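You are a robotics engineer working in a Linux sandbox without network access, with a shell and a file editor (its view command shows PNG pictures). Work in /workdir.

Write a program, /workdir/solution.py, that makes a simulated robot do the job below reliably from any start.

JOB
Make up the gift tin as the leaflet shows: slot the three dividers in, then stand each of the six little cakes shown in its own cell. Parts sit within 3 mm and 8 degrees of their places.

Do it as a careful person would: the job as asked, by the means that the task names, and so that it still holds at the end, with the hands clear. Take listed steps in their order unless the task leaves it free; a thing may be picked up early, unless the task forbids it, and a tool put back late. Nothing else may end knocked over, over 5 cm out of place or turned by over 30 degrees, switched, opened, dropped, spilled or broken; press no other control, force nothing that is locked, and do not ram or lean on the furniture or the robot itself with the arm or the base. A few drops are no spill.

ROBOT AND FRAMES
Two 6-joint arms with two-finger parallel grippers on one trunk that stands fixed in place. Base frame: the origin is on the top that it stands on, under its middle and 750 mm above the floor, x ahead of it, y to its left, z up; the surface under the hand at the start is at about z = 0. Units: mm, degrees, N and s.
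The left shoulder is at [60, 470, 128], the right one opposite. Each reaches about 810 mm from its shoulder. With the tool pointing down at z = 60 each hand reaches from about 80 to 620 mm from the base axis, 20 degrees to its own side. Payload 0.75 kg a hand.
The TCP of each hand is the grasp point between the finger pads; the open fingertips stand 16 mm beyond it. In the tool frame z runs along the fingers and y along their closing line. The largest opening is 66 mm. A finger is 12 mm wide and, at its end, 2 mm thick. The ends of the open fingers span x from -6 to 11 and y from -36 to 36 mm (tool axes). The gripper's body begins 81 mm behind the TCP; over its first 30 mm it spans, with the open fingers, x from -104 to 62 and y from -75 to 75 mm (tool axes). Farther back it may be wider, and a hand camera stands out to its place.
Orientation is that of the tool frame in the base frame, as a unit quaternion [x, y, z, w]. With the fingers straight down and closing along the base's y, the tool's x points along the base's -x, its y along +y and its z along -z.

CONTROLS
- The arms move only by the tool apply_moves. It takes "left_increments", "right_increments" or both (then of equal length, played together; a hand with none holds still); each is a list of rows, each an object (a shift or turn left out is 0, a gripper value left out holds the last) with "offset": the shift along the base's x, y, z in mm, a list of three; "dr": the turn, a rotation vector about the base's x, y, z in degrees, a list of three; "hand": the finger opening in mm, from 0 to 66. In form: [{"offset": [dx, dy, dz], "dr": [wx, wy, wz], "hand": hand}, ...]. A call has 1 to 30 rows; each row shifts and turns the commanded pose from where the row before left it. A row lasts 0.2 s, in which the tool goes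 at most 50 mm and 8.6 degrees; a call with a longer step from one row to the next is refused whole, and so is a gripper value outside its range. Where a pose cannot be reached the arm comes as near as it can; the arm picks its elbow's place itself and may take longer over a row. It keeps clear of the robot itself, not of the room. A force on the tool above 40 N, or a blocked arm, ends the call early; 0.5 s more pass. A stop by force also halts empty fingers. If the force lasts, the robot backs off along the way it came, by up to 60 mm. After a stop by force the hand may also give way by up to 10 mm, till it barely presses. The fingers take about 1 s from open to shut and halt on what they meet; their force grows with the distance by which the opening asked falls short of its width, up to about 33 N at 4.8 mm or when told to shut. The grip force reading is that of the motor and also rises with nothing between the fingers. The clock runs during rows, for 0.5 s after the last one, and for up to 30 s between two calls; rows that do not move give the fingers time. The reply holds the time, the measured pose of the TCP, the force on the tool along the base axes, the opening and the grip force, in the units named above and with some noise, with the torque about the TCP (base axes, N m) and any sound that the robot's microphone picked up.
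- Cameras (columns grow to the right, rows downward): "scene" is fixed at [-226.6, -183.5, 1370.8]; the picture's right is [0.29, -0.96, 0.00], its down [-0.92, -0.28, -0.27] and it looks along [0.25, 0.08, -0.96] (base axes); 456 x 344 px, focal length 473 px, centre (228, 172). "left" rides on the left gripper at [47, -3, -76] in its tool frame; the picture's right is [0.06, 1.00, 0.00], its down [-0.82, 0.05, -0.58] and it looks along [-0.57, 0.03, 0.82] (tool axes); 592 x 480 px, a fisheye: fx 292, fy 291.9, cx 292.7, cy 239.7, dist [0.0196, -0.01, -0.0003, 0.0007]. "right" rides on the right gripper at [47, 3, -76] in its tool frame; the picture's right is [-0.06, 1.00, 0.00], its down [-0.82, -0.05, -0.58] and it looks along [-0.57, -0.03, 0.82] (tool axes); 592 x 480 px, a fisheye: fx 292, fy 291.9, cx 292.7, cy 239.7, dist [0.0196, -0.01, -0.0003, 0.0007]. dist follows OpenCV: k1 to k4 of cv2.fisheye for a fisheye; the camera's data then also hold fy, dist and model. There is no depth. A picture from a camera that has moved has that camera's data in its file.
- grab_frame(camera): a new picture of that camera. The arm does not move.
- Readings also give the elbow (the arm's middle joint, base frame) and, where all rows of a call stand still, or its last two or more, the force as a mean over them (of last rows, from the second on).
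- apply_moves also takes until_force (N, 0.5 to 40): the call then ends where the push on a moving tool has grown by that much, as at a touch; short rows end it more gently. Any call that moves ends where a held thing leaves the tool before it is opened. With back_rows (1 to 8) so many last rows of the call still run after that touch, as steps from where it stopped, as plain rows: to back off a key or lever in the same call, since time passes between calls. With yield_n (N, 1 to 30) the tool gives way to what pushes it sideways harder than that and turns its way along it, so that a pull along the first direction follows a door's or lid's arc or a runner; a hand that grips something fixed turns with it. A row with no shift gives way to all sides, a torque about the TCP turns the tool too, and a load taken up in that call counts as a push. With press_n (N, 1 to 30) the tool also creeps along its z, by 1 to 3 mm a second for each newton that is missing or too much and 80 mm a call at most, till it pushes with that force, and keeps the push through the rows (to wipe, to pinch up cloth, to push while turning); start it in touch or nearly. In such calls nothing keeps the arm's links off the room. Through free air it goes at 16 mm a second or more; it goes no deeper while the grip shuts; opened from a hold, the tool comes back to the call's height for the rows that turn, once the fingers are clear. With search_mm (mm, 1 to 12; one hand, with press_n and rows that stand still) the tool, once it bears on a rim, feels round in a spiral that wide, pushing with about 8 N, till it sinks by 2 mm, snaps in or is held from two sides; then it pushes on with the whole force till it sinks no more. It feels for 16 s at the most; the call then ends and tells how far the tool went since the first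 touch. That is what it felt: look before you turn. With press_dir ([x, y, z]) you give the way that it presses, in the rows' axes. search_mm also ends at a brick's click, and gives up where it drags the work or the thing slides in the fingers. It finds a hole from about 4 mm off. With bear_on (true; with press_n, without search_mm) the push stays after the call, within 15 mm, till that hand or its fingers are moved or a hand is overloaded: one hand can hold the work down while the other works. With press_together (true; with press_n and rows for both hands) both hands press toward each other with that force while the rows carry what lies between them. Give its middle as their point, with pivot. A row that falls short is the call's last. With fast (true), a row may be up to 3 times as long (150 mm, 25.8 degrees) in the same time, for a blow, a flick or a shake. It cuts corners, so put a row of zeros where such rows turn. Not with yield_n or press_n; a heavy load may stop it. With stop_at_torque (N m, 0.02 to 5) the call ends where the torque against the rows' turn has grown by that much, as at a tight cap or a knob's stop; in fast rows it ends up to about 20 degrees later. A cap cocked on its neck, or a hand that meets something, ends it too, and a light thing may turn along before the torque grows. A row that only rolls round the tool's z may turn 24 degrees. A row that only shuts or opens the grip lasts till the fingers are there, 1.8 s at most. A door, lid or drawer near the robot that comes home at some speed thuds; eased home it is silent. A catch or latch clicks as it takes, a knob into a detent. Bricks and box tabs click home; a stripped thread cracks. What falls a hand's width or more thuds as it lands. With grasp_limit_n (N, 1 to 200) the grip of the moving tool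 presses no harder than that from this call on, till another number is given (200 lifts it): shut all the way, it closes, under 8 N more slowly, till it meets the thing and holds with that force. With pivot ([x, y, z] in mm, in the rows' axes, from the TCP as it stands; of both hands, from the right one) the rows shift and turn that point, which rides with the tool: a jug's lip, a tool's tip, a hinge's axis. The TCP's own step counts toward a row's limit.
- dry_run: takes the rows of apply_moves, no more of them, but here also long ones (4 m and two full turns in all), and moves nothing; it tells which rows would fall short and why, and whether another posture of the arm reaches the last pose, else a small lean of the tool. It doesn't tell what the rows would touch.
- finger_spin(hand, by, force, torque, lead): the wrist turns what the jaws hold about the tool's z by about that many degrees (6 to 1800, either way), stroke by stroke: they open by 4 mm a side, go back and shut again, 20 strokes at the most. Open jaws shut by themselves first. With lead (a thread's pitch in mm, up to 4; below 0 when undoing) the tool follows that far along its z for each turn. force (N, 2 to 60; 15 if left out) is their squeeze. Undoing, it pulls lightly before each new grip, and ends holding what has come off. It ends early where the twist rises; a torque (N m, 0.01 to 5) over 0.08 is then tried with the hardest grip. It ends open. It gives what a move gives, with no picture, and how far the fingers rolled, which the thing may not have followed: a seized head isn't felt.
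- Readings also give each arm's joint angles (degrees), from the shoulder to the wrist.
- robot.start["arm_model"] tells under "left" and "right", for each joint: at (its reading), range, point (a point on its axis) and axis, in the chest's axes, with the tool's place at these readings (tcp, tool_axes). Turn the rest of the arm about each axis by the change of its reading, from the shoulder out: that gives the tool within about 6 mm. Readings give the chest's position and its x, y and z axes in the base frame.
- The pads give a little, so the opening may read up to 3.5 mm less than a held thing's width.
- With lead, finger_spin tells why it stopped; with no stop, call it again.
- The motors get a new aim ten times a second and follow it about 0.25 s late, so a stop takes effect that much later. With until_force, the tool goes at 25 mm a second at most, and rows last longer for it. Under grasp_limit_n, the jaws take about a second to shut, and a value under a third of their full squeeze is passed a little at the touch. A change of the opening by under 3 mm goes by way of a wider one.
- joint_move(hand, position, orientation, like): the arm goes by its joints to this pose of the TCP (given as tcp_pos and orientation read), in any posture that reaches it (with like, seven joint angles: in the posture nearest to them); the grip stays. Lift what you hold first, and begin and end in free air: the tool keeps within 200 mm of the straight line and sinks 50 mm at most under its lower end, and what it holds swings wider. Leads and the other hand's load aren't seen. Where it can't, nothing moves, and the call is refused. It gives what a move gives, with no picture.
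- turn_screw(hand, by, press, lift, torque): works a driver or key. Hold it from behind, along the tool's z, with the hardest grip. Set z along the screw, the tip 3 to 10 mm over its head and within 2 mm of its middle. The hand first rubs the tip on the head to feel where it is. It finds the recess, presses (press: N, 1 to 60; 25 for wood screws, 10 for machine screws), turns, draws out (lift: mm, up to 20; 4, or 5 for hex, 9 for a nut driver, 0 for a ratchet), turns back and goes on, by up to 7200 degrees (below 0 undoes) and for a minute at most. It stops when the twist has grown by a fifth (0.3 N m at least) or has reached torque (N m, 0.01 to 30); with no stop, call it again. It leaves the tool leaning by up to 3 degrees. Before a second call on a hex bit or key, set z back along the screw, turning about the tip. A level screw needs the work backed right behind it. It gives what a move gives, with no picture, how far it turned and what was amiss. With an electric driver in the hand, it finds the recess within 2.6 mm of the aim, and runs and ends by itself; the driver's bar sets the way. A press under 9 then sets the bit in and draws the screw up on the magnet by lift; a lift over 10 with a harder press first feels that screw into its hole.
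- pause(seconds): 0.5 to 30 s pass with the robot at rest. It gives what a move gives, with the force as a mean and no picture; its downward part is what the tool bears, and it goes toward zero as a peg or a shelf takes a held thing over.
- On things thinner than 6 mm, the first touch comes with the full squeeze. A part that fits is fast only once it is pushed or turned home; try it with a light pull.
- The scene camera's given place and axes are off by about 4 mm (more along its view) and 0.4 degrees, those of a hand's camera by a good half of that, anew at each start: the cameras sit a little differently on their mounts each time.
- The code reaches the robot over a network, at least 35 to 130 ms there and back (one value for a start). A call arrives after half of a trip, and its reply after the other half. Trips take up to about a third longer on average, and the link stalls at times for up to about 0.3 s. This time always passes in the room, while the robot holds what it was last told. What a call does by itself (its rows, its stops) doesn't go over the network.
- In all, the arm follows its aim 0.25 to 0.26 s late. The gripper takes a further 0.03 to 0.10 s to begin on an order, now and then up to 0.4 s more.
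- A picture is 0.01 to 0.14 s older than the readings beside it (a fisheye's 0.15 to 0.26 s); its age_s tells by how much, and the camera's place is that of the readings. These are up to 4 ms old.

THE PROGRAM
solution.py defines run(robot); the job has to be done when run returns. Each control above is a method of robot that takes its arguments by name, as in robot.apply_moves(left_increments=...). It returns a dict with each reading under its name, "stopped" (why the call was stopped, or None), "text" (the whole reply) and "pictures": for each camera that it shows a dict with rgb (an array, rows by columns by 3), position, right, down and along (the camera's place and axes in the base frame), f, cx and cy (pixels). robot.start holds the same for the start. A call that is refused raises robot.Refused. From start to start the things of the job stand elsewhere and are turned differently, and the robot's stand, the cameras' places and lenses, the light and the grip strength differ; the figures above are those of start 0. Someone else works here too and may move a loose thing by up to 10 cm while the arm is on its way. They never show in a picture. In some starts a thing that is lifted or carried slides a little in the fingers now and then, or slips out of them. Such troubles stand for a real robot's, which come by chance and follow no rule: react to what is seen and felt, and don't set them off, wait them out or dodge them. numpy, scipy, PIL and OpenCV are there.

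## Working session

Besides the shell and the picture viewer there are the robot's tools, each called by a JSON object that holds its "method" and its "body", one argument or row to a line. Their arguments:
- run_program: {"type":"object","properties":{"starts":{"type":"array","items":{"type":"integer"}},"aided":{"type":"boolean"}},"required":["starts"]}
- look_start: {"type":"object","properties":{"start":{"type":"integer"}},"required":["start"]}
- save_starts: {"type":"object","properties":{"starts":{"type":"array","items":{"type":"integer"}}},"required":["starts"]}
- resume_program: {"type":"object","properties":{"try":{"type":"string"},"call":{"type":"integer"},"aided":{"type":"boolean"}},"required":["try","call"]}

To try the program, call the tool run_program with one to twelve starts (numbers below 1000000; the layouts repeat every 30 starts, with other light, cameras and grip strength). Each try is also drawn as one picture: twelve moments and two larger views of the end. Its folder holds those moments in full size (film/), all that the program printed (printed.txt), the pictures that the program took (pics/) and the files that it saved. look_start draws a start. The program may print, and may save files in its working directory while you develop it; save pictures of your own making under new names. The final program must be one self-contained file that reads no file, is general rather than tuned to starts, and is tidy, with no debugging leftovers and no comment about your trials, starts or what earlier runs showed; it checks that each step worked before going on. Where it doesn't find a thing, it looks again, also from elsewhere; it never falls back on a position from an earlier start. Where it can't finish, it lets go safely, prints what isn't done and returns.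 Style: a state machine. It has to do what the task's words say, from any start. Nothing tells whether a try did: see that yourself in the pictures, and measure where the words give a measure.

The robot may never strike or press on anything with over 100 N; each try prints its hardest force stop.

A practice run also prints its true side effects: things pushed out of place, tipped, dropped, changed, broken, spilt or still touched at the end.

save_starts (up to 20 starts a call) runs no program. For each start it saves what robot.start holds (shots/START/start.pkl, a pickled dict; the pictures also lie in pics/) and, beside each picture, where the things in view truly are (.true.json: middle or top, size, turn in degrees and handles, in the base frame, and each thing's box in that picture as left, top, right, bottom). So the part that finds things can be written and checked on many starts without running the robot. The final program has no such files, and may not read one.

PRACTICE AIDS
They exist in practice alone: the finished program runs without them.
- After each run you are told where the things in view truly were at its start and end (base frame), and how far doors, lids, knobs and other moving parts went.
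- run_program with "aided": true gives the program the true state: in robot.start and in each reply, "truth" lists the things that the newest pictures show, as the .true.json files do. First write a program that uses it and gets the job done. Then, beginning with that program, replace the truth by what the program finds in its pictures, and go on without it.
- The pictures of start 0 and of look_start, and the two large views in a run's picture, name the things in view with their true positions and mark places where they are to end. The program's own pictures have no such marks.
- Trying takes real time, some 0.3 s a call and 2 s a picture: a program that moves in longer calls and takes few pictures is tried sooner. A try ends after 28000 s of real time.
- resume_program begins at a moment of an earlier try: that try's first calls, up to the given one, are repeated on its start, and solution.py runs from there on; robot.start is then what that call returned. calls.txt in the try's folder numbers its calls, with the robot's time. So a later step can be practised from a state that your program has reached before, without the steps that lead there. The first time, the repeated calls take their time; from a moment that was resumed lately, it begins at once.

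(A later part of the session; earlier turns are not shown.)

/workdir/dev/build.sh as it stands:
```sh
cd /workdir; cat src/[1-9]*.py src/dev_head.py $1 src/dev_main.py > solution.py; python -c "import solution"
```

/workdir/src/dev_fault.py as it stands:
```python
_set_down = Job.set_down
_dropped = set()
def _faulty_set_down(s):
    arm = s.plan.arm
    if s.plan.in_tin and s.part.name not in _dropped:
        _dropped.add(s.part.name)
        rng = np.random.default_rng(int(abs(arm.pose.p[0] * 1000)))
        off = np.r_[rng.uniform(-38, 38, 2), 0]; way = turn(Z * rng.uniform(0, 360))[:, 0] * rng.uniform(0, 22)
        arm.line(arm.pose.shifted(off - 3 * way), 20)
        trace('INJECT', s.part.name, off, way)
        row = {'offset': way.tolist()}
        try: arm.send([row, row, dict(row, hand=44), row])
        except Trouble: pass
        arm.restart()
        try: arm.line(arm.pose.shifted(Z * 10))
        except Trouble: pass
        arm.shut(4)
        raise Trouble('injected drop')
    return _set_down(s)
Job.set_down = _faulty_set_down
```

```bash
cd /workdir && cat src/40_things.py src/50_scene.py
```

```text
# ---------------------------------------------------------------- the things

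BOARD_HALF, BOARD_TOP = (130.0, 320.0), 8.0
TIN_RIM_HALF, TIN_FOOT_HALF, TIN_INNER_HALF = (62.1, 91.6), (60.8, 90.3), (58.9, 88.4)
TIN_FLOOR, TIN_RIM = 13.0, 36.0  # heights over the table
CELL = 59.0


def rectangle(half, height, test, spacing, facing=1, **options):
    a, b = half
    lines = [((side * a, 4 - b, height), (side * a, b - 4, height), facing * side * X) for side in (-1, 1)]
    lines += [((4 - a, side * b, height), (a - 4, side * b, height), facing * side * Y) for side in (-1, 1)]
    return straight_edges(lines, test, spacing, **options)


def faces(edge, eye):
    """How squarely the eye sees the wall at each point of a level edge; below 0 it is behind it."""
    sight = eye - edge.points
    return (sight * edge.outward).sum(1) / np.maximum(sight[:, 2], 1)


BOARD_EDGES = (rectangle(np.subtract(BOARD_HALF, 0.5), BOARD_TOP, board_top_edge, 8),
               rectangle(np.add(BOARD_HALF, 0.4), 0, board_foot_edge, 8))
TIN_EDGES = (rectangle(TIN_RIM_HALF, TIN_RIM - 0.15, tin_outer_edge, 3, gap=2),
             rectangle(TIN_FOOT_HALF, BOARD_TOP, tin_outer_edge, 3),
             rectangle(TIN_INNER_HALF, TIN_RIM, tin_inner_edge, 3, -1, gap=2),
             rectangle(TIN_INNER_HALF, TIN_FLOOR, tin_inner_edge, 3, -1))


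def board_outline(eye):
    top, foot = BOARD_EDGES
    return [top.where(faces(top, eye) < 0), foot.where(faces(foot, eye) > 0)]


def tin_outline(eye):
    """A wall seen at a grazing angle mirrors what lies beside it, and then only its rim shows."""
    def off_guides(edge):
        x, y = np.abs(edge.points[:, :2].T)
        return (x > 8) & (np.abs(y - CELL / 2) > 8)

    rim, foot, lip, floor = TIN_EDGES
    edges = [foot.where(faces(foot, eye) > 0.3), rim.where(faces(rim, eye) < 0.12),
             lip.where((faces(lip, eye) < 0.25) & off_guides(lip)),
             floor.where((faces(floor, eye) > 0.25) & off_guides(floor))]
    return edges if angle_between(eye - Z * TIN_RIM, Z) < 72 else edges[:1]


def ring(radius, height, count=24):
    angles = np.linspace(0, 2 * np.pi, count, endpoint=False)
    return np.c_[radius * np.cos(angles), radius * np.sin(angles), np.full(count, height)]


def stand_outline(eye):
    """The two upright sides of the round foot of the camera's stand."""
    aside = np.degrees(np.arccos(min(STAND_RADIUS / math.hypot(*eye[:2]), 1)))
    sides = [turn(Z * (heading(eye) + angle))[:, 0] for angle in (-aside, aside)]
    return [straight_edges([(side * STAND_RADIUS + Z * 8, side * STAND_RADIUS + Z * 36, side) for side in sides], stand_edge, 2)]


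STAND_RADIUS = 50.0
STAND = [Solid(Pose(), (radius, radius, height), True) for radius, height in ((STAND_RADIUS, 40), (32, 103))]
STAND.append(Solid(Pose(), (36, 36, 58)))
STAND.append(Solid(Pose((-105, 0, 390), turn(Y * -20)), (22, 22, 320), True))
ARM_BASE = [Solid(Pose(), (110, 110, 6), True), Solid(Pose(), (68, 68, 190), True), Solid(Pose(X * -125), (80, 60, 60))]
KEEP_OUT = [Solid(Pose(), (120, 120, 40), True), Solid(Pose(), (100, 100, 190), True)]  # around an arm's base
# The table, a shelf above it, and walls that may stand right beside the arms' bases.
ROOM = ([Solid(Pose(Z * z), (1500, 1500, 100)) for z in (-100, 660)]
        + [Solid(Pose(Y * y), (1500, 100, 1500)) for y in (-690, 690)])
BOARD = Solid(Pose(), (*BOARD_HALF, BOARD_TOP))
TIN_BASE = Solid(Pose(), (*TIN_FOOT_HALF, TIN_FLOOR - 1))
PERCH = Solid(Pose(), (*np.add(TIN_RIM_HALF, 8), 37.5))  # the tops of all walls and dividers, as one
TIN_WALLS = ([Solid(Pose(X * x), (1.8, TIN_RIM_HALF[1], TIN_RIM)) for x in (-60.7, 60.7)]
             + [Solid(Pose(Y * y), (TIN_RIM_HALF[0], 1.8, TIN_RIM)) for y in (-90.2, 90.2)]
             + [Solid(Pose((x, y, 0)), (3, 5, TIN_RIM)) for x in (-56, 56) for y in (-CELL / 2, CELL / 2)]
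             + [Solid(Pose(Y * y), (5, 3, TIN_RIM)) for y in (-85.5, 85.5)])

# Places in the tin, in the leaflet's order: the long divider, the short ones, the far row, the near row.
LONG_SLOT = Pose(Z * 25, turn(Z * 90))
SHORT_SLOTS = [Pose((0, y, 25)) for y in (-CELL / 2, CELL / 2)]
CELLS = [Pose((x, y, 28)) for x in (CELL / 2, -CELL / 2) for y in (CELL, 0, -CELL)]

SHEET = Pose(Z * 6.3, turn(Y * -60))  # the leaflet's face, from the middle of its foot: x up the sheet, y to the left
SHEET_HALF = 210.0
SHEET_EDGES = straight_edges([(Y * -SHEET_HALF, Y * SHEET_HALF, -X)]
                             + [(side * SHEET_HALF, side * SHEET_HALF + X * 120, side) for side in (-Y, Y)], paper_edge, 4)
PANEL, PANEL_SCALE = SHEET @ Pose((64.2, -126, 0)), 0.75  # its picture of the tin from above
LEAFLET = [Solid(SHEET @ Pose((145, 0, -50.5)), (155, 225, 50)), Solid(Pose(X * 290), (100, 1500, 1000))]


# ---------------------------------------------------------------- the scene

class Scene:
    """What is known of where things are. The board, as first seen, fixes the frame."""

    def __init__(self, robot):
        readings = dict(robot.start)
        self.robot = robot
        self.arms = [Arm(robot, side, readings) for side in ("left", "right")]
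        self.board = self.tin = self.leaflet = None
        self.tin_doubt = spread(4, 4, 3)
        self.stand = Pose()
        self.dividers = [Divider("long divider", 176, LONG_SLOT)] + [Divider("short divider", 117, slot) for slot in SHORT_SLOTS]
        self.cakes = [Cake(name) for name in FLAVOURS]
        self.clips = {}

    def other(self, arm):
        return self.arms[arm is self.arms[0]]

    def arms_by_nearness(self, place):
        return sorted(self.arms, key=lambda arm: math.dist(arm.linkage.shoulder, place))

    def furniture(self):
        """The stand, the arms' bases, and the leaflet or, till it is found, all the room that it may take."""
        leaflets = [self.leaflet] if self.leaflet else [self.board @ Pose((BOARD_HALF[0], y, 0)) for y in (-400, 0, 400)]
        groups = [(STAND, self.stand)] + [(LEAFLET, pose) for pose in leaflets]
        groups += [(ARM_BASE, Pose(arm.linkage.shoulder * (1, 1, 0))) for arm in self.arms]
        return [solid.carried_by(pose) for solids, pose in groups for solid in solids]

    def parts(self, but=None):
        return [part for part in self.dividers + self.cakes if part.pose and part is not but]

    def screens(self, but=None):
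        """All that stands on the table or the board."""
        tin = [solid.carried_by(self.tin) for solid in [TIN_BASE] + TIN_WALLS]
        return self.furniture() + tin + [part.solid for part in self.parts(but)]

    def solids(self, but=None):
        return [*ROOM, BOARD.carried_by(self.board), *self.clips.values()] + self.screens(but)

    def supports(self, part, pose):
        """What a part in about this pose may rest on."""
        return self.solids(part) + [PERCH.carried_by(self.tin)] * int(pose.p[2] > 49)

    def overview(self):
        return View(self.robot.grab_frame(camera="scene")["pictures"]["scene"])

    def find_board(self, view):
        _, board = view.find_pattern([(is_board(view.smooth) - is_wood(view.smooth), (0, 0), BOARD_HALF)],
                                     (270, 0, BOARD_TOP), 300, range(-45, 46, 3), 8)
        match = match_edges([view.sighting(board_outline, board.slid)], spread(15, 15, 3), (12, 6, 3))
        if match.share > 0.3:
            self.board = board.slid(match.x)
        return match.share > 0.3

    def find_tin(self, view):
        """Empty or filled, the tin is a gap in the blue of the board with a green rim."""
        blue, green = is_board(view.smooth), is_tin(view.smooth) * ramp(chroma(view.smooth)[0], -0.12, -0.2)
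        patches = [(evidence, (0, 0), np.add(TIN_RIM_HALF, wider))
                   for evidence, wider in ((-2.5 * green, -10), (3 * green - blue, 2), (blue, 16))]
        score, tin = view.find_pattern(patches, self.board.p + Z * 22, 130, range(-90, 90, 3), 3)
        trace('TIN', float(score), tin)
        if score > 0.4:
            self.move_tin(tin)
            self.tin_doubt = spread(4, 4, 3)
        return score > 0.4

    def find_stand(self, views):
        match = match_edges([view.sighting(stand_outline, lambda x: Pose((*x, 0))) for view in views], spread(8, 8), (20, 10, 5, 3))
        self.stand = Pose((*match.x, 0))
        trace('stand', match.x, match.found, match.sought)

    def find_leaflet(self, views):
        paper = is_paper(views[-1].smooth) - is_wood(views[-1].smooth) - is_board(views[-1].smooth)
        score, foot = views[-1].find_pattern([(paper, (12, 0), (8, SHEET_HALF)), (-paper, (-8, 0), (8, SHEET_HALF))],
                                             self.board.to_world(X * 170), 220, range(-20, 21, 2))
        match = match_edges([view.sighting(lambda eye: [SHEET_EDGES], lambda x: foot.slid(x) @ SHEET) for view in views],
                            spread(10, 20, 3), (30, 20, 10, 5, 3))
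        trace('leaflet', score, foot, match.x, match.found, match.sought)
        if score > 1.2 and match.share > 0.6:
            self.leaflet = foot.slid(match.x)

    def read_panel(self, view):
        """The cakes that the leaflet shows in the six cells, or None if they can't be told."""
        shown = []
        for cell in CELLS:
            spots = (np.vstack([ring(radius, 0) for radius in (5, 8, 11)]) + cell.p * (1, 1, 0)) * PANEL_SCALE
            pixels = view.project((self.leaflet @ PANEL).to_world(spots))
            colours = view.sample(pixels)
            colour = chroma(np.median(colours[colours.sum(1) >= np.median(colours.sum(1))], 0))[:2]
            off, cake = min(((math.dist(colour, cake.flavour.printed), cake) for cake in self.cakes), key=first)
            trace('  panel', cake.name, off)
            if off > 0.22 or cake in shown or not view.shows(pixels).all():
                return None
            shown.append(cake)
        return shown

    def look(self, *arms):
        """Take a picture with each hand, and learn from them where the hands and the tin truly are."""
        views = [arm.photograph() for arm in arms]
        tools = [arm.pose for arm in arms]
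        blocks = [np.arange(6) + 3 + 6 * k for k in range(len(arms))]
        for arm in self.arms:
            if arm.held:
                arm.held.pose = arm.load
        screens = self.furniture() + [part.solid for part in self.parts()]

        def sightings(arm, view, tool, block):
            def seen(x):
                return (tool.nudged(x[block]) @ arm.mount).inverse()

            arm.mask_gripper(view)
            view.screens = self.other(arm).solids()
            return [Sighting(view, board_outline, lambda x: seen(x) @ self.board, screens),
                    Sighting(view, tin_outline, lambda x: seen(x) @ self.tin.slid(x), screens)]

        prior = linalg.block_diag(self.tin_doubt, *(arm.calibration.doubt(arm.joints) for arm in arms))
        unsure = np.sqrt(np.diag(prior).max())
        match = match_edges(sum(map(sightings, arms, views, tools, blocks), []), prior,
                            (45, 30, 15, 6, 3) if unsure > 3.5 else (16, 8, 4, 3))
        trace('look', ''.join(a.side[0] for a in arms), match.x, match.found, match.sought)
        if match.found[1::2].sum() < 0.2 * match.sought[1::2].sum() - math.dist(views[0].camera.p, self.tin.p) / 15:
            raise TinMoved("the tin is not where it was")
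        self.move_tin(self.tin.slid(match.x))
        self.tin_doubt = np.linalg.inv(match.information + match.stiffness)[:3, :3] + spread(0.2, 0.2, 0.08)
        for arm, view, tool, block in zip(arms, views, tools, blocks):
            information, pull = match.about(block)
            true = tool.nudged(match.x[block])
            arm.calibration.learn(arm.joints, information, pull + information @ (true.step_from(arm.reading) - match.x[block]))
            view.camera = true @ arm.mount
        return views

    def move_tin(self, pose):
        for part in self.parts():
            if part.placed:
                part.pose = pose @ self.tin.inverse() @ part.pose
        self.tin = pose

    def locate(self, part, views):
        """Tells whether the views show a part, where it was or elsewhere. It is lost if they should and don't."""
        screens = self.screens(part)

        def showing(pose):
            return [view for view in views if math.dist(view.camera.p, pose.p) < 420
                    and view.sees(pose.to_world(part.landmarks), screens).mean() > 0.6]

        def fitted(pose):
            quality, pose = part.find(showing(pose), pose, screens, self.supports(part, pose))
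            apart = all(np.median(other.solid.distance(pose.to_world(part.points))) > 3 for other in self.parts(part))
            return quality * apart, pose

        if part.pose and not showing(part.pose):
            return False
        fits = [fitted(part.pose) if part.pose else (0, None)]
        taken = [other.pose for other in self.parts(part)]
        guesses = itertools.chain(*map(part.guesses, views), [self.tin @ part.place] if part.handled else [])
        for guess in guesses if fits[0][0] < 1.15 else []:
            on_table = guess.p[2] < 30 and math.dist(guess.p, self.board.p) < 500
            resting = on_table or PERCH.distance(self.tin.to_local(guess.p)) < 22
            if resting and all(math.dist(guess.p, pose.p) > 15 for pose in taken) and showing(guess):
                fits.append(fitted(guess))
                taken.append(guess)
        quality, pose = max(fits, key=lambda fit: fit[0] + (fit[0] > 1 and len(showing(fit[1]))))
        if part.pose or pose: trace(' locate', part.name, part.pose, '->', pose, float(quality))
        part.pose = pose if quality > 1 else None
        return quality > 1

    def locate_loose(self, views, but=None):
        for part in self.dividers + self.cakes:
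            if not part.placed and part is not but:
                self.locate(part, views)

    def misfit(self, part):
        return part.misfit(self.tin @ part.place)

    def track(self, part, views):
        """Follow a part through a small move; tells whether it was found."""
        quality, pose = part.track(views, part.pose, self.screens(part), self.supports(part, part.pose))
        trace(' track', part.name, pose, pose.step_from(part.pose), quality)
        if quality > 1:
            part.pose = pose
        return quality > 1

    def measure_hold(self, arm, *watchers, standing_at=None):
        """See how the held part sits in the fingers now; tells whether it was seen there."""
        part, views = arm.held, self.look(arm, *watchers)
        start = Pose((*arm.load.p[:2], standing_at or arm.load.p[2]), arm.load.R)
        trace('STANDS' if standing_at else 'HELD', part.name, arm.opening)
        quality, pose = part.track_held(views, start, self.screens(part), 0.3 if standing_at else 1.2)
        trace(' track', part.name, pose, pose.step_from(arm.load), quality)
        if quality > 1:
            arm.grip = pose.inverse() @ arm.pose
        part.pose = arm.load
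        return quality > 1
```

```bash
cd /workdir && sh dev/build.sh src/dev_fault.py && cat src/10_geometry.py src/20_vision.py
```

```text
"""Make up the gift tin: slot the three dividers in, then stand the six cakes in their cells.

The arms' readings are off by millimetres and degrees, so all fine work is done by sight.
Each picture of a hand's camera is matched to the edges of the board and the tin; that tells
where the hand truly is and teaches the arm its own errors. The job itself is a state machine.
Units are mm and degrees throughout.
"""
import functools
import itertools
import math
from collections import Counter, namedtuple
from enum import Enum, auto

import cv2
import numpy as np
from scipy import linalg, ndimage
from scipy.sparse.csgraph import dijkstra
from scipy.spatial.distance import cdist
from scipy.spatial.transform import Rotation

# ---------------------------------------------------------------- geometry

X, Y, Z = np.eye(3)


def first(pair):
    return pair[0]


def cheapest(options, further, limit=math.inf):
    """Of (cost, option) pairs, the one that costs least with further(option) added, or (inf, None)."""
    best = math.inf, None
    for cost, option in sorted(options, key=first):
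        if cost >= min(best[0], limit):
            break
        best = min(best, (cost + further(option), option), key=first)
    return best


def turn(vector):
    """Rotation matrix of a rotation vector."""
    return cv2.Rodrigues(np.radians(np.asarray(vector, float)))[0]


def turn_vector(matrix):
    return Rotation.from_matrix(matrix).as_rotvec(degrees=True)


def unit(vectors):
    return vectors / (np.linalg.norm(vectors, axis=-1, keepdims=True) + 1e-12)


def angle_between(a, b):
    return np.degrees(np.arccos(np.clip(unit(a) @ unit(b), -1, 1)))


def heading(vector):
    return np.degrees(np.arctan2(vector[1], vector[0]))


def wrap(angle, period=360):
    return (angle + period / 2) % period - period / 2


def ramp(values, zero_at, one_at):
    return np.clip((values - zero_at) / (one_at - zero_at), 0, 1)


class Pose:
    """A frame: its origin p and its axes, the columns of R."""

    def __init__(self, p=(0, 0, 0), R=np.eye(3)):
        self.p = np.array(p, float)
        self.R = R

    def __matmul__(self, other):
        return Pose(self.p + self.R @ other.p, self.R @ other.R)

    def inverse(self):
        return Pose(-self.p @ self.R, self.R.T)

    def to_world(self, points):
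        return np.asarray(points, float) @ self.R.T + self.p

    def to_local(self, points):
        return (np.asarray(points, float) - self.p) @ self.R

    def shifted(self, shift):
        return Pose(self.p + shift, self.R)

    def nudged(self, step):
        """Shifted by step[:3] and turned about its origin by step[3:6]."""
        return Pose(self.p + step[:3], turn(step[3:6]) @ self.R)

    def moved(self, step):
        """The same, along and about its own axes."""
        return self @ Pose().nudged(step)

    def spun(self, angle):
        return self @ Pose(R=turn(Z * angle))

    def slid(self, step):
        """Moved in the level plane by (x, y, yaw)."""
        return Pose(self.p + (step[0], step[1], 0), turn(Z * step[2]) @ self.R)

    def step_from(self, other):
        return np.r_[self.p - other.p, turn_vector(self.R @ other.R.T)]

    @property
    def tilt(self):
        return angle_between(self.R[:, 2], Z)


def facing(place, direction):
    """The frame at place whose z has this direction and whose y is level."""
    return Pose(place, turn(Z * heading(direction)) @ turn(Y * angle_between(direction, Z)))


def pointing_down(place, yaw=0.0, lean=0.0):
    """Tool pose with the fingers down; a positive lean makes its camera look more steeply."""
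    return Pose(place, turn(Z * yaw) @ turn(Y * (180 + lean)))


class Solid(namedtuple("Solid", "pose half round", defaults=(False,))):
    """A box, or a cylinder about its z."""

    def distance(self, points):
        local = np.abs(self.pose.to_local(points))
        if self.round:
            local[..., 0], local[..., 1] = np.hypot(local[..., 0], local[..., 1]), 0
        beyond = local - self.half
        return np.linalg.norm(np.maximum(beyond, 0), axis=-1) + np.minimum(beyond.max(-1), 0)

    def hides(self, eye, points):
        start = self.pose.to_local(eye)
        way = self.pose.to_local(points) - start + 1e-9
        if self.round:  # as a box that faces the eye
            start, way = (vectors @ turn(Z * heading(start)) for vectors in (start, way))
        low, high = (-np.array(self.half) - start) / way, (self.half - start) / way
        enter, leave = np.minimum(low, high).max(-1), np.maximum(low, high).min(-1)
        return (enter < leave) & (enter > 0) & (enter < 1)

    def skin(self, spacing):
        """Points all over the box's faces."""
        grid = lattice(*(np.linspace(-half, half, int(2 * half / spacing) + 2) for half in self.half)).reshape(-1, 3)
        return self.pose.to_world(grid[np.isclose(np.abs(grid), self.half).any(1)])

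    def carried_by(self, pose):
        return self._replace(pose=pose @ self.pose)


def lattice(*axes):
    return np.stack(np.meshgrid(*axes, indexing="ij"), -1)


def hidden(solids, eye, points):
    return sum((solid.hides(eye, points) for solid in solids), np.zeros(points.shape[:-1])) > 0


def clearance(solids, points, enough=60.0):
    """Least distance between the solids and the points, counted up to enough."""
    middle = points.mean(0)
    radius = np.linalg.norm(points - middle, axis=1).max()
    for solid in solids:
        if math.dist(middle, solid.pose.p) - math.hypot(*solid.half) - radius < enough:
            enough = min(enough, solid.distance(points).min())
    return enough


# ---------------------------------------------------------------- pictures

BOARD_RGB = np.array([120.0, 155.0, 175.0])  # pictures are balanced so that the board has this colour


def chroma(rgb):
    """Log red/green, log blue/green and brightness."""
    rgb = rgb + 4
    return np.log(rgb[..., 0] / rgb[..., 1]), np.log(rgb[..., 2] / rgb[..., 1]), rgb.max(-1)


def is_board(rgb):
    r, b, v = chroma(rgb)
    return ramp(r, -0.08, -0.15) * ramp(r, -0.45, -0.38) * ramp(b, 0.02, 0.06) * ramp(v, 45, 65)


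def is_wood(rgb):
    r, b, v = chroma(rgb)
    return ramp(r, 0.04, 0.1) * ramp(b, -0.15, -0.25) * ramp(b, -0.75, -0.6) * ramp(v, 50, 80)


def is_tin(rgb):
    r, b, v = chroma(rgb)
    return ramp(r, 0, -0.08) * ramp(b, 0.08, 0.03) * ramp(b, -0.5, -0.4) * ramp(v, 135, 115)


def is_lining(rgb):
    r, b, v = chroma(rgb)
    return (ramp(r, -0.2, -0.13) * ramp(r, 0.12, 0.06) * ramp(b, -0.3, -0.22) * ramp(b, 0.04, -0.02)
            * ramp(v, 40, 60))


def is_gold(rgb):
    r, b, v = chroma(rgb)
    return (ramp(r, -0.2, -0.12) * ramp(r, 0.2, 0.14) * ramp(b, -0.17, -0.25) * ramp(b, -0.75, -0.65)
            * ramp(v, 25, 40))


def is_card(rgb):
    """The dividers' gold, where it cannot be taken for wood."""
    r, b, _ = chroma(rgb)
    return is_gold(rgb) * ramp(b + 2 * r, -0.17, -0.23)


def is_paper(rgb):
    r, b, v = chroma(rgb)
    return (ramp(r, -0.16, -0.11) * ramp(r, 0.06, 0.02) * ramp(b, -0.2, -0.13) * ramp(b, 0.09, 0.05)
            * ramp(v, 80, 110))


def is_cup(rgb):
    r, b, v = chroma(rgb)
    return np.maximum(ramp(v, 60, 45), ramp(v, 130, 100) * ramp(r + b, -0.12, -0.07) * ramp(r, -0.02, 0.04))


def is_brown(rgb):
    """The cups' colour, where it cannot be taken for a shadow in the tin."""
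    r, b, v = chroma(rgb)
    return ramp(v, 130, 100) * ramp(1.7 * r + b, -0.05, 0.01) * ramp(r, 0, 0.06)


def brighter(inside, outside):
    return ramp(outside.sum(-1) / (inside.sum(-1) + 10), 1.15, 1.4)


def greener(inside, outside):
    return ramp(sum(chroma(outside)[:2]) - sum(chroma(inside)[:2]), 0.04, 0.1)


def board_top_edge(inside, outside):
    return is_board(inside) * is_wood(outside)


def board_foot_edge(inside, outside):
    r, b, _ = chroma(inside)
    return ramp(r, 0.05, -0.05) * ramp(b, -0.25, -0.1) * is_wood(outside)


def tin_outer_edge(inside, outside):
    return is_tin(inside) * is_board(outside) * np.maximum(brighter(inside, outside), greener(inside, outside))


def tin_inner_edge(inside, outside):
    return is_tin(inside) * is_lining(outside) * np.maximum(brighter(inside, outside), greener(inside, outside))


def gold_edge(inside, outside):
    (r, b, _), (outer_r, outer_b, _) = chroma(inside), chroma(outside)
    golden = ramp(r, -0.24, -0.17) * ramp(r, 0.2, 0.14) * ramp(b + 2 * r, -0.1, -0.18) * ramp(b, -0.04, -0.12)
    stands_out = np.maximum(is_wood(outside), brighter(outside, inside)) * (1 - is_card(outside))
    return np.maximum(golden * ramp(r - b - outer_r + outer_b, 0.1, 0.18), is_card(inside) * stands_out)


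def paper_edge(inside, outside):
    return is_paper(inside) * is_wood(outside)


def stand_edge(inside, outside):
    (r, b, _), (outer_r, outer_b, _) = chroma(inside), chroma(outside)
    return ramp(r, -0.16, -0.11) * ramp(r - b, 0.12, 0.06) * ramp(outer_r - outer_b, 0.08, 0.14)


def finger_edge(inside, outside):
    return ramp(inside.max(-1), 130, 100) * brighter(inside, outside)


def disc(size):
    return cv2.getStructuringElement(cv2.MORPH_ELLIPSE, (size, size))


def balance(colours, gain):
    """Gains that give the board its known colour. A camera keeps its tint, but not its exposure."""
    if gain is None:
        r, b, v = chroma(colours)
        blueness = np.where((v > 95) & (r < -0.03) & (b > -0.06) & (r + b < 0.04), b - r, -1)
        board = blueness >= np.sort(blueness)[-300] - 0.05
        return BOARD_RGB / np.median(colours[board], 0)
    board = is_board(colours * gain) > 0.5
    return gain * BOARD_RGB[1] / np.percentile(colours[board, 1] * gain[1], 60) if board.sum() > 1000 else gain


def camera_pose(picture):
    axes = np.array([picture["right"], picture["down"], picture["along"]], float).T
    return Pose(picture["position"], Rotation.from_matrix(axes).as_matrix())


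class View:
    """A colour-balanced picture with its camera."""

    def __init__(self, picture, gain=None):
        self.focal = np.array([picture["f"], picture.get("fy", picture["f"])])
        self.centre = np.array([picture["cx"], picture["cy"]])
        self.fisheye = picture.get("dist")
        self.camera = camera_pose(picture)
        rgb = np.asarray(picture["rgb"], np.float32)
        self.gain = balance(cv2.blur(rgb, (5, 5))[::2, ::2].reshape(-1, 3), gain)
        self.rgb = rgb * self.gain.astype(np.float32)
        self.smooth = cv2.GaussianBlur(self.rgb, (0, 0), 0.8)
        self.usable = np.zeros(rgb.shape[:2], np.uint8)
        self.usable[3:-3, 3:-3] = 1
        self.screens = []  # the other arm, where it was when the picture was taken

    def distort(self, angle):
        return 1 + np.polyval(np.r_[self.fisheye[::-1], 0], angle ** 2)

    def pixels(self, points):
        """Where points given in the camera's own frame appear."""
        if self.fisheye is None:
            return points[..., :2] / np.maximum(points[..., 2:], 1) * self.focal + self.centre
        radius = np.linalg.norm(points[..., :2], axis=-1, keepdims=True) + 1e-9
        angle = np.arctan2(radius, points[..., 2:])
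        return points[..., :2] * (angle * self.distort(angle) / radius) * self.focal + self.centre

    def project(self, points):
        return self.pixels(self.camera.to_local(points))

    def rays(self, pixels):
        flat = (np.asarray(pixels, float) - self.centre) / self.focal
        depth = np.ones_like(flat[..., :1])
        if self.fisheye is not None:
            angle = seen = np.linalg.norm(flat, axis=-1, keepdims=True)
            for _ in range(4):
                angle = seen / self.distort(angle)
            flat, depth = unit(flat) * np.sin(angle), np.cos(angle)
        return unit(np.concatenate([flat, depth], -1)) @ self.camera.R.T

    def at_height(self, pixels, height):
        rays = self.rays(pixels)
        return self.camera.p + rays * (height - self.camera.p[2]) / np.minimum(rays[..., 2:], -1e-3)

    def sample(self, pixels, image=None):
        image = self.rgb if image is None else image
        grid = np.clip(pixels, -50, 5000).astype(np.float32).reshape(len(pixels), -1, 2)
        return cv2.remap(image, grid, None, cv2.INTER_LINEAR).reshape(pixels.shape[:-1] + image.shape[2:])

    def shows(self, pixels):
        return self.sample(pixels, self.usable) > 0

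    def sees(self, points, screens):
        return self.shows(self.project(points)) & ~hidden(self.screens + screens, self.camera.p, points)

    def sighting(self, outline, place, screens=()):
        """Of a thing whose pose in the world is place(x)."""
        return Sighting(self, outline, lambda x: self.camera.inverse() @ place(x), screens)

    def find_pattern(self, patches, middle, reach, yaws, step=4.0):
        """The level pose near middle at which patches (evidence, centre, half) hold most evidence."""
        extent = reach + max(np.abs(centre).max() + max(half) for _, centre, half in patches)
        ticks = np.arange(-extent, extent + step, step)
        flat = lattice(ticks, ticks, [0])[:, :, 0]
        allowed = np.linalg.norm(flat, axis=-1) < reach
        found = []
        for yaw in yaws:
            frame = Pose(middle, turn(Z * yaw))
            pixels = self.project(frame.to_world(flat))
            score = 0
            for evidence, centre, half in patches:
                mean = ndimage.uniform_filter(self.sample(pixels, evidence * self.usable), np.array(half) // step * 2 + 1)
                score = score + np.roll(mean, np.round(np.divide(centre, -step)).astype(int), (0, 1))[allowed]
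            found.append((score.max(), Pose(frame.to_world(flat[allowed][score.argmax()]) * (1, 1, 0), frame.R)))
        return max(found, key=first)

    def find_edges(self, pixels, normals, reach, test, gap):
        """Offset along each normal to the likeliest edge that passes test, and the trust in it."""
        steps = np.arange(-reach - gap - 2, reach + gap + 3)
        along = normals[:, None, None, ::-1] * (-1, 1) * np.array([-1.5, 0, 1.5])[:, None]
        lines = pixels[:, None] + normals[:, None] * steps[:, None]
        profile = ndimage.gaussian_filter1d(self.sample(lines[:, :, None] + along).mean(2), 0.7, axis=1)
        at = np.arange(gap + 2, len(steps) - gap - 2)
        inside, outside = profile[:, at - gap], profile[:, at + gap]
        change, gradient = unit(outside - inside), np.gradient(profile, axis=1)
        before, slope, after = ((gradient[:, at + k] * change).sum(2) for k in (-1, 0, 1))
        trust = test(inside, outside) * (slope >= before) * (slope > after) * ramp(slope, 2, 7)
        trust = trust * self.shows(lines[:, at])
        score = trust * np.sqrt(np.abs(slope)) * np.exp(-(steps[at] / reach) ** 2)
        best = np.arange(len(pixels)), score.argmax(1)
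        fraction = 0.5 * (before - after)[best] / np.minimum((before - 2 * slope + after)[best], -1e-6)
        return steps[at][best[1]] + np.clip(fraction, -0.5, 0.5), trust[best]


class Edge(namedtuple("Edge", "points along outward test gap", defaults=(3,))):
    """Points on a thing's outline, with the colour test for its two sides."""

    def where(self, keep):
        return self._replace(points=self.points[keep], along=self.along[keep], outward=self.outward[keep])


def straight_edges(lines, test, spacing, **options):
    """An Edge through all the given (start, end, outward) lines."""
    parts = []
    for start, end, outward in lines:
        way = np.subtract(end, start)
        count = max(2, int(np.linalg.norm(way) / spacing))
        parts.append([np.linspace(start, end, count), np.tile(unit(way), (count, 1)), np.tile(outward, (count, 1))])
    return Edge(*(np.vstack(column) for column in zip(*parts)), test, **options)


# outline(eye) lists a thing's edges as seen from eye, place(x) is its pose in the camera's frame
# for parameters x, and screens are the solids that may hide it.
Sighting = namedtuple("Sighting", "view outline place screens", defaults=((),))


class Match(namedtuple("Match", "x information pull stiffness found sought")):
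    """Fitted parameters, what the pictures told of them, and the edge points found and sought in each."""

    def about(self, block):
        """Information and pull on some of the parameters, allowing for the doubt in the others."""
        rest = np.setdiff1d(np.arange(len(self.x)), block)
        share = np.linalg.solve((self.information + self.stiffness)[rest][:, rest], self.information[rest][:, block]).T
        return (self.information[block] - share @ self.information[rest])[:, block], self.pull[block] - share @ self.pull[rest]

    @property
    def share(self):
        return self.found.sum() / max(self.sought.sum(), 10)


def match_edges(sightings, prior, reaches):
    """Fit parameters, believed to be zero with covariance prior, to edges sought ever more narrowly."""
    x = np.zeros(len(prior))
    stiffness = np.linalg.inv(prior)

    def misses(guess):
        return [((sighting.view.pixels(sighting.place(guess).to_world(seen[:, :3])) - seen[:, 3:5]) * seen[:, 5:7]).sum(1)
                for sighting, seen in zip(sightings, measured)]

    for reach in reaches:
        measured = [measure_edges(sighting, x, reach) for sighting in sightings]
        noise = max(0.5, reach / 6)
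        trust = np.concatenate([seen[:, 7] for seen in measured])
        for _ in range(3):
            miss = np.concatenate(misses(x))
            slopes = np.array([np.concatenate(misses(x + 1e-3 * step)) - miss for step in np.eye(len(x))]) / 1e-3
            weighted = slopes * trust / (6 * (noise ** 2 + miss ** 2))
            information = weighted @ slopes.T
            pull = information @ x - weighted @ miss
            x = np.linalg.solve(information + stiffness, pull)
    found = [((seen[:, 7] > 0.3) & (np.abs(miss) < 1.3)).sum() for seen, miss in zip(measured, misses(x))]
    return Match(x, information, pull, stiffness, np.array(found), np.array([len(seen) for seen in measured]))


def measure_edges(sighting, x, reach):
    """One row for each edge point in view: the point, where it was found, the normal there and the trust."""
    view, pose = sighting.view, sighting.place(x)
    rows = [np.zeros((0, 8))]
    for edge in sighting.outline(pose.inverse().p):
        if len(edge.points):
            points = pose.to_world(edge.points)
            edge = edge.where(view.shows(view.pixels(points))
                              & ~hidden([*view.screens, *sighting.screens], view.camera.p, view.camera.to_world(points)))
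        if len(edge.points):
            pixels, ahead, out = (view.pixels(pose.to_world(edge.points + 0.1 * step))
                                  for step in (0, edge.along, edge.outward))
            normals = unit(ahead - pixels)[:, ::-1] * (-1, 1)
            normals *= np.sign(((out - pixels) * normals).sum(1, keepdims=True))
            offset, trust = view.find_edges(pixels, normals, reach, edge.test, edge.gap)
            rows.append(np.c_[edge.points, pixels + normals * offset[:, None], normals, trust])
    return np.vstack(rows)


def spread(*sigmas):
    return np.diag(np.square(np.array(sigmas, float)))
```

{"method": "run_program", "body": {
  "starts": [2,6,17],
  "aided": true
}}

```text
start 2: the program ran to its end; ended at 1548 s after 713 calls; force stops 0; side effects: none; picture: runs/041_start2/film.png
truly, at the start (base frame, mm): long divider middle [290.0, 170.0, 21.0], turned -180.0 degrees; short divider middle [290.0, 220.0, 21.0], turned -180.0 degrees; short divider middle [290.0, 270.0, 21.0], turned -180.0 degrees; pink fondant cake middle [92.0, -85.0, 16.0], turned 102.0 degrees; chocolate truffle middle [304.0, -183.0, 25.0], turned 12.0 degrees; green macaron middle [193.0, -3.0, 23.0], turned 158.0 degrees; lemon fondant cake middle [362.0, -272.0, 24.0], turned 90.0 degrees; raspberry dome middle [274.0, -124.0, 24.0], turned -92.0 degrees; coconut ball middle [395.0, -26.0, 25.0], turned -5.0 degrees; apricot dome middle [362.0, -140.0, 24.0], turned 72.0 degrees; purple macaron middle [218.0, -140.0, 23.0], turned 90.0 degrees; gift tin middle [290.0, 5.0, 22.0], turned -90.0 degrees; blue pastry board middle [290.0, 5.0, 9.0], turned -90.0 degrees; gift tin leaflet middle [570.0, -23.0, 133.0], turned -92.0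 degrees
truly, at the end (base frame, mm): long divider middle [290.0, 4.0, 25.0], turned 90.0 degrees; short divider middle [290.0, -25.0, 25.0], turned 180.0 degrees; short divider middle [290.0, 34.0, 25.0], turned -180.0 degrees; pink fondant cake middle [320.0, 62.0, 28.0], turned 90.0 degrees; chocolate truffle middle [320.0, 4.0, 29.0], turned -94.0 degrees; green macaron middle [320.0, -54.0, 27.0], turned -34.0 degrees; lemon fondant cake middle [261.0, 64.0, 28.0], turned -90.0 degrees; raspberry dome middle [261.0, 3.0, 28.0], turned -17.0 degrees; coconut ball middle [261.0, -55.0, 29.0], turned -35.0 degrees; apricot dome middle [362.0, -140.0, 24.0], turned 72.0 degrees; purple macaron middle [218.0, -140.0, 23.0], turned 90.0 degrees
set_down: injected drop
set_down: injected drop
set_down: injected drop
set_down: injected drop
set_down: injected drop
set_down: injected drop
The gift tin is made up.

start 6: the program ran to its end; ended at 1491 s after 653 calls; force stops 0; side effects: none; picture: runs/041_start6/film.png
truly, at the start (base frame, mm): long divider middle [290.0, 170.0, 21.0], turned -180.0 degrees; short divider middle [290.0, 220.0, 21.0], turned -180.0 degrees; short divider middle [290.0, 270.0, 21.0], turned -180.0 degrees; pink fondant cake middle [283.0, -197.0, 24.0], turned 111.0 degrees; chocolate truffle middle [196.0, -20.0, 25.0], turned 95.0 degrees; green macaron middle [399.0, -76.0, 23.0], turned 172.0 degrees; lemon fondant cake middle [389.0, -11.0, 24.0], turned 143.0 degrees; raspberry dome middle [107.0, -136.0, 16.0], turned -75.0 degrees; coconut ball middle [181.0, -79.0, 25.0], turned -82.0 degrees; gift tin middle [290.0, 5.0, 22.0], turned -90.0 degrees; apricot dome middle [362.0, -140.0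, 24.0], turned 72.0 degrees; blue pastry board middle [290.0, 5.0, 9.0], turned -90.0 degrees; gift tin leaflet middle [545.0, 69.0, 133.0], turned -88.0 degrees; purple macaron middle [218.0, -140.0, 23.0], turned 90.0 degrees
truly, at the end (base frame, mm): long divider middle [289.0, 7.0, 25.0], turned 90.0 degrees; short divider middle [289.0, -23.0, 25.0], turned 180.0 degrees; short divider middle [289.0, 36.0, 25.0], turned 180.0 degrees; pink fondant cake middle [319.0, 65.0, 28.0], turned 91.0 degrees; chocolate truffle middle [319.0, 6.0, 29.0], turned -101.0 degrees; green macaron middle [318.0, -52.0, 27.0], turned 140.0 degrees; lemon fondant cake middle [259.0, 65.0, 28.0], turned -90.0 degrees; raspberry dome middle [261.0, 6.0, 28.0], turned 134.0 degrees; coconut ball middle [259.0, -54.0, 29.0], turned 169.0 degrees; purple macaron middle [218.0, -140.0, 23.0], turned 90.0 degrees; apricot dome middle [362.0, -140.0, 24.0], turned 72.0 degrees
set_down: injected drop
set_down: injected drop
set_down: injected drop
pick: the lemon fondant is no longer where it was
set_down: out of the right arm's reach
set_down: injected drop
set_down: injected drop
The gift tin is made up.

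start 17: the program ran to its end; ended at 1624 s after 718 calls; force stops 0; side effects: none; picture: runs/041_start17/film.png
truly, at the start (base frame, mm): long divider middle [290.0, 170.0, 21.0], turned -180.0 degrees; short divider middle [290.0, 220.0, 21.0], turned -180.0 degrees; short divider middle [290.0, 270.0, 21.0], turned -180.0 degrees; pink fondant cake middle [302.0, -187.0, 24.0], turned -68.0 degrees; chocolate truffle middle [161.0, -112.0, 25.0], turned 42.0 degrees; green macaron middle [394.0, -2.0, 23.0], turned 142.0 degrees; lemon fondant cake middle [362.0, -272.0, 24.0], turned 90.0 degrees; raspberry dome middle [389.0, 55.0, 24.0], turned -89.0 degrees; coconut ball middle [287.0, -122.0, 25.0], turned -68.0 degrees; apricot dome middle [362.0, -140.0, 24.0], turned 72.0 degrees; purple macaron middle [218.0, -140.0, 23.0], turned 90.0 degrees; gift tin middle [290.0, 5.0, 22.0], turned -90.0 degrees; blue pastry board middle [290.0, 5.0, 9.0], turned -90.0 degrees; gift tin leaflet middle [556.0, 110.0, 133.0], turned -88.0 degrees
truly, at the end (base frame, mm): long divider middle [289.0, 3.0, 25.0], turned 90.0 degrees; short divider middle [289.0, -27.0, 25.0], turned 180.0 degrees; short divider middle [289.0, 32.0, 25.0], turned 180.0 degrees; pink fondant cake middle [319.0, 61.0, 28.0], turned -93.0 degrees; chocolate truffle middle [318.0, 3.0, 29.0], turned 85.0 degrees; green macaron middle [318.0, -57.0, 27.0], turned 146.0 degrees; lemon fondant cake middle [260.0, 62.0, 28.0], turned -91.0 degrees; raspberry dome middle [259.0, 2.0, 28.0], turned 3.0 degrees; coconut ball middle [259.0, -56.0, 29.0], turned 105.0 degrees; purple macaron middle [218.0, -140.0, 23.0], turned 90.0 degrees; apricot dome middle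 [362.0, -140.0, 24.0], turned 72.0 degrees; gift tin leaflet middle [556.0, 110.0, 133.0], turned -88.0 degrees
pick: the pink fondant is no longer where it was
set_down: injected drop
set_down: injected drop
set_down: injected drop
set_down: injected drop
set_down: injected drop
set_down: injected drop
The gift tin is made up.
```

```bash
cd /workdir && python dev/report.py 041 2>&1 | tail -40; for d in runs/041_*; do echo $d; grep -c "STATE DRAG" $d/trace.txt; grep "TROUBLE\|real " $d/trace.txt; done; cat dev/report.py
```

```text
041_start2 picks 24 [713 p158] real 1357.77 cpu 251.64 MB 170 tin +0 -1 +0° err 1.1 0.5 1.1 1.1 1.1 0.5
     [178 p49] TROUBLE injected drop
     [254 p64] TROUBLE injected drop
     [316 p76] TROUBLE injected drop
     [383 p89] TROUBLE injected drop
     [448 p101] TROUBLE injected drop
     [639 p142] TROUBLE injected drop
041_start6 picks 24 [653 p143] real 1296.64 cpu 270.02 MB 166 tin -1 +1 +0° err 0.5 0.5 1.1 0.5 1.5 1.1
     [162 p49] TROUBLE injected drop
     [202 p56] TROUBLE injected drop
     [319 p77] TROUBLE injected drop
     [420 p98] TROUBLE the lemon fondant is no longer where it was
     [439 p101] TROUBLE out of the right arm's reach
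     [489 p110] TROUBLE injected drop
     [564 p126] TROUBLE injected drop
041_start17 picks 26 [718 p155] real 1424.86 cpu 280.91 MB 175 tin -1 -3 +0° err 0.5 1.1 0.5 1.1 0.5 1.1
     [162 p50] TROUBLE the pink fondant is no longer where it was
     [183 p53] TROUBLE injected drop
     [235 p64] TROUBLE injected drop
     [321 p78] TROUBLE injected drop
     [434 p100] TROUBLE injected drop
     [542 p120] TROUBLE injected drop
     [644 p139] TROUBLE injected drop
runs/041_start17
1
[162 p50] TROUBLE the pink fondant is no longer where it was
[183 p53] TROUBLE injected drop
[235 p64] TROUBLE injected drop
[321 p78] TROUBLE injected drop
[434 p100] TROUBLE injected drop
[542 p120] TROUBLE injected drop
[644 p139] TROUBLE injected drop
[718 p155] real 1424.86 cpu 280.91 MB 175
runs/041_start2
1
[178 p49] TROUBLE injected drop
[254 p64] TROUBLE injected drop
[316 p76] TROUBLE injected drop
[383 p89] TROUBLE injected drop
[448 p101] TROUBLE injected drop
[639 p142] TROUBLE injected drop
[713 p158] real 1357.77 cpu 251.64 MB 170
runs/041_start6
3
[162 p49] TROUBLE injected drop
[202 p56] TROUBLE injected drop
[319 p77] TROUBLE injected drop
[420 p98] TROUBLE the lemon fondant is no longer where it was
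[439 p101] TROUBLE out of the right arm's reach
[489 p110] TROUBLE injected drop
[564 p126] TROUBLE injected drop
[653 p143] real 1296.64 cpu 270.02 MB 166
"""Summary of runs: troubles and end errors from the traces' TRUE lines (aided runs)."""
import sys,glob,re,pickle,math,numpy as np
def truth_upto(calls):
    T={}
    for c in calls:
        if isinstance(c[2],dict):
            for t in c[2].get('truth') or []:
                if 'size' in t: T[t['name']]=t
    return T
names=['pink fondant cake','chocolate truffle','green macaron','lemon fondant cake','raspberry dome','coconut ball']
cells=[(x,y) for x in(29.5,-29.5) for y in(59,0,-59)]
for pat in sys.argv[1:]:
  for run in sorted(glob.glob('/workdir/runs/'+pat+'*'),key=lambda r:(r.split('_start')[0],int(r.split('start')[-1]))):
    tr=open(run+'/trace.txt').read()
    out=run.split('/')[-1]+' picks %d'%tr.count('STATE PICK')+' '+tr.strip().split('\n')[-1]
    try:
        calls,_=pickle.load(open(run+'/calls.pkl','rb'));T=truth_upto(calls);T0=truth_upto(calls[:12])
        tin=T['gift tin'];a=math.radians(tin['yaw']+90);R=np.array([[math.cos(a),-math.sin(a)],[math.sin(a),math.cos(a)]])
        out+=' tin %+d %+d %+d°'%(*(np.subtract(tin['centre'],T0['gift tin']['centre'])[:2]),tin['yaw']+90)+' err '+' '.join('%.1f'%math.dist(T[n]['centre'][:2],tin['centre'][:2]+R@c)+('/t%d'%T[n]['tilt'] if T[n]['tilt'] else '') for n,c in zip(names,cells))
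    except Exception as e: pass
    print(out)
    for l in tr.split('\n'):
        if 'TROUBLE' in l or 'Error' in l: print('    ',l[:150])
```

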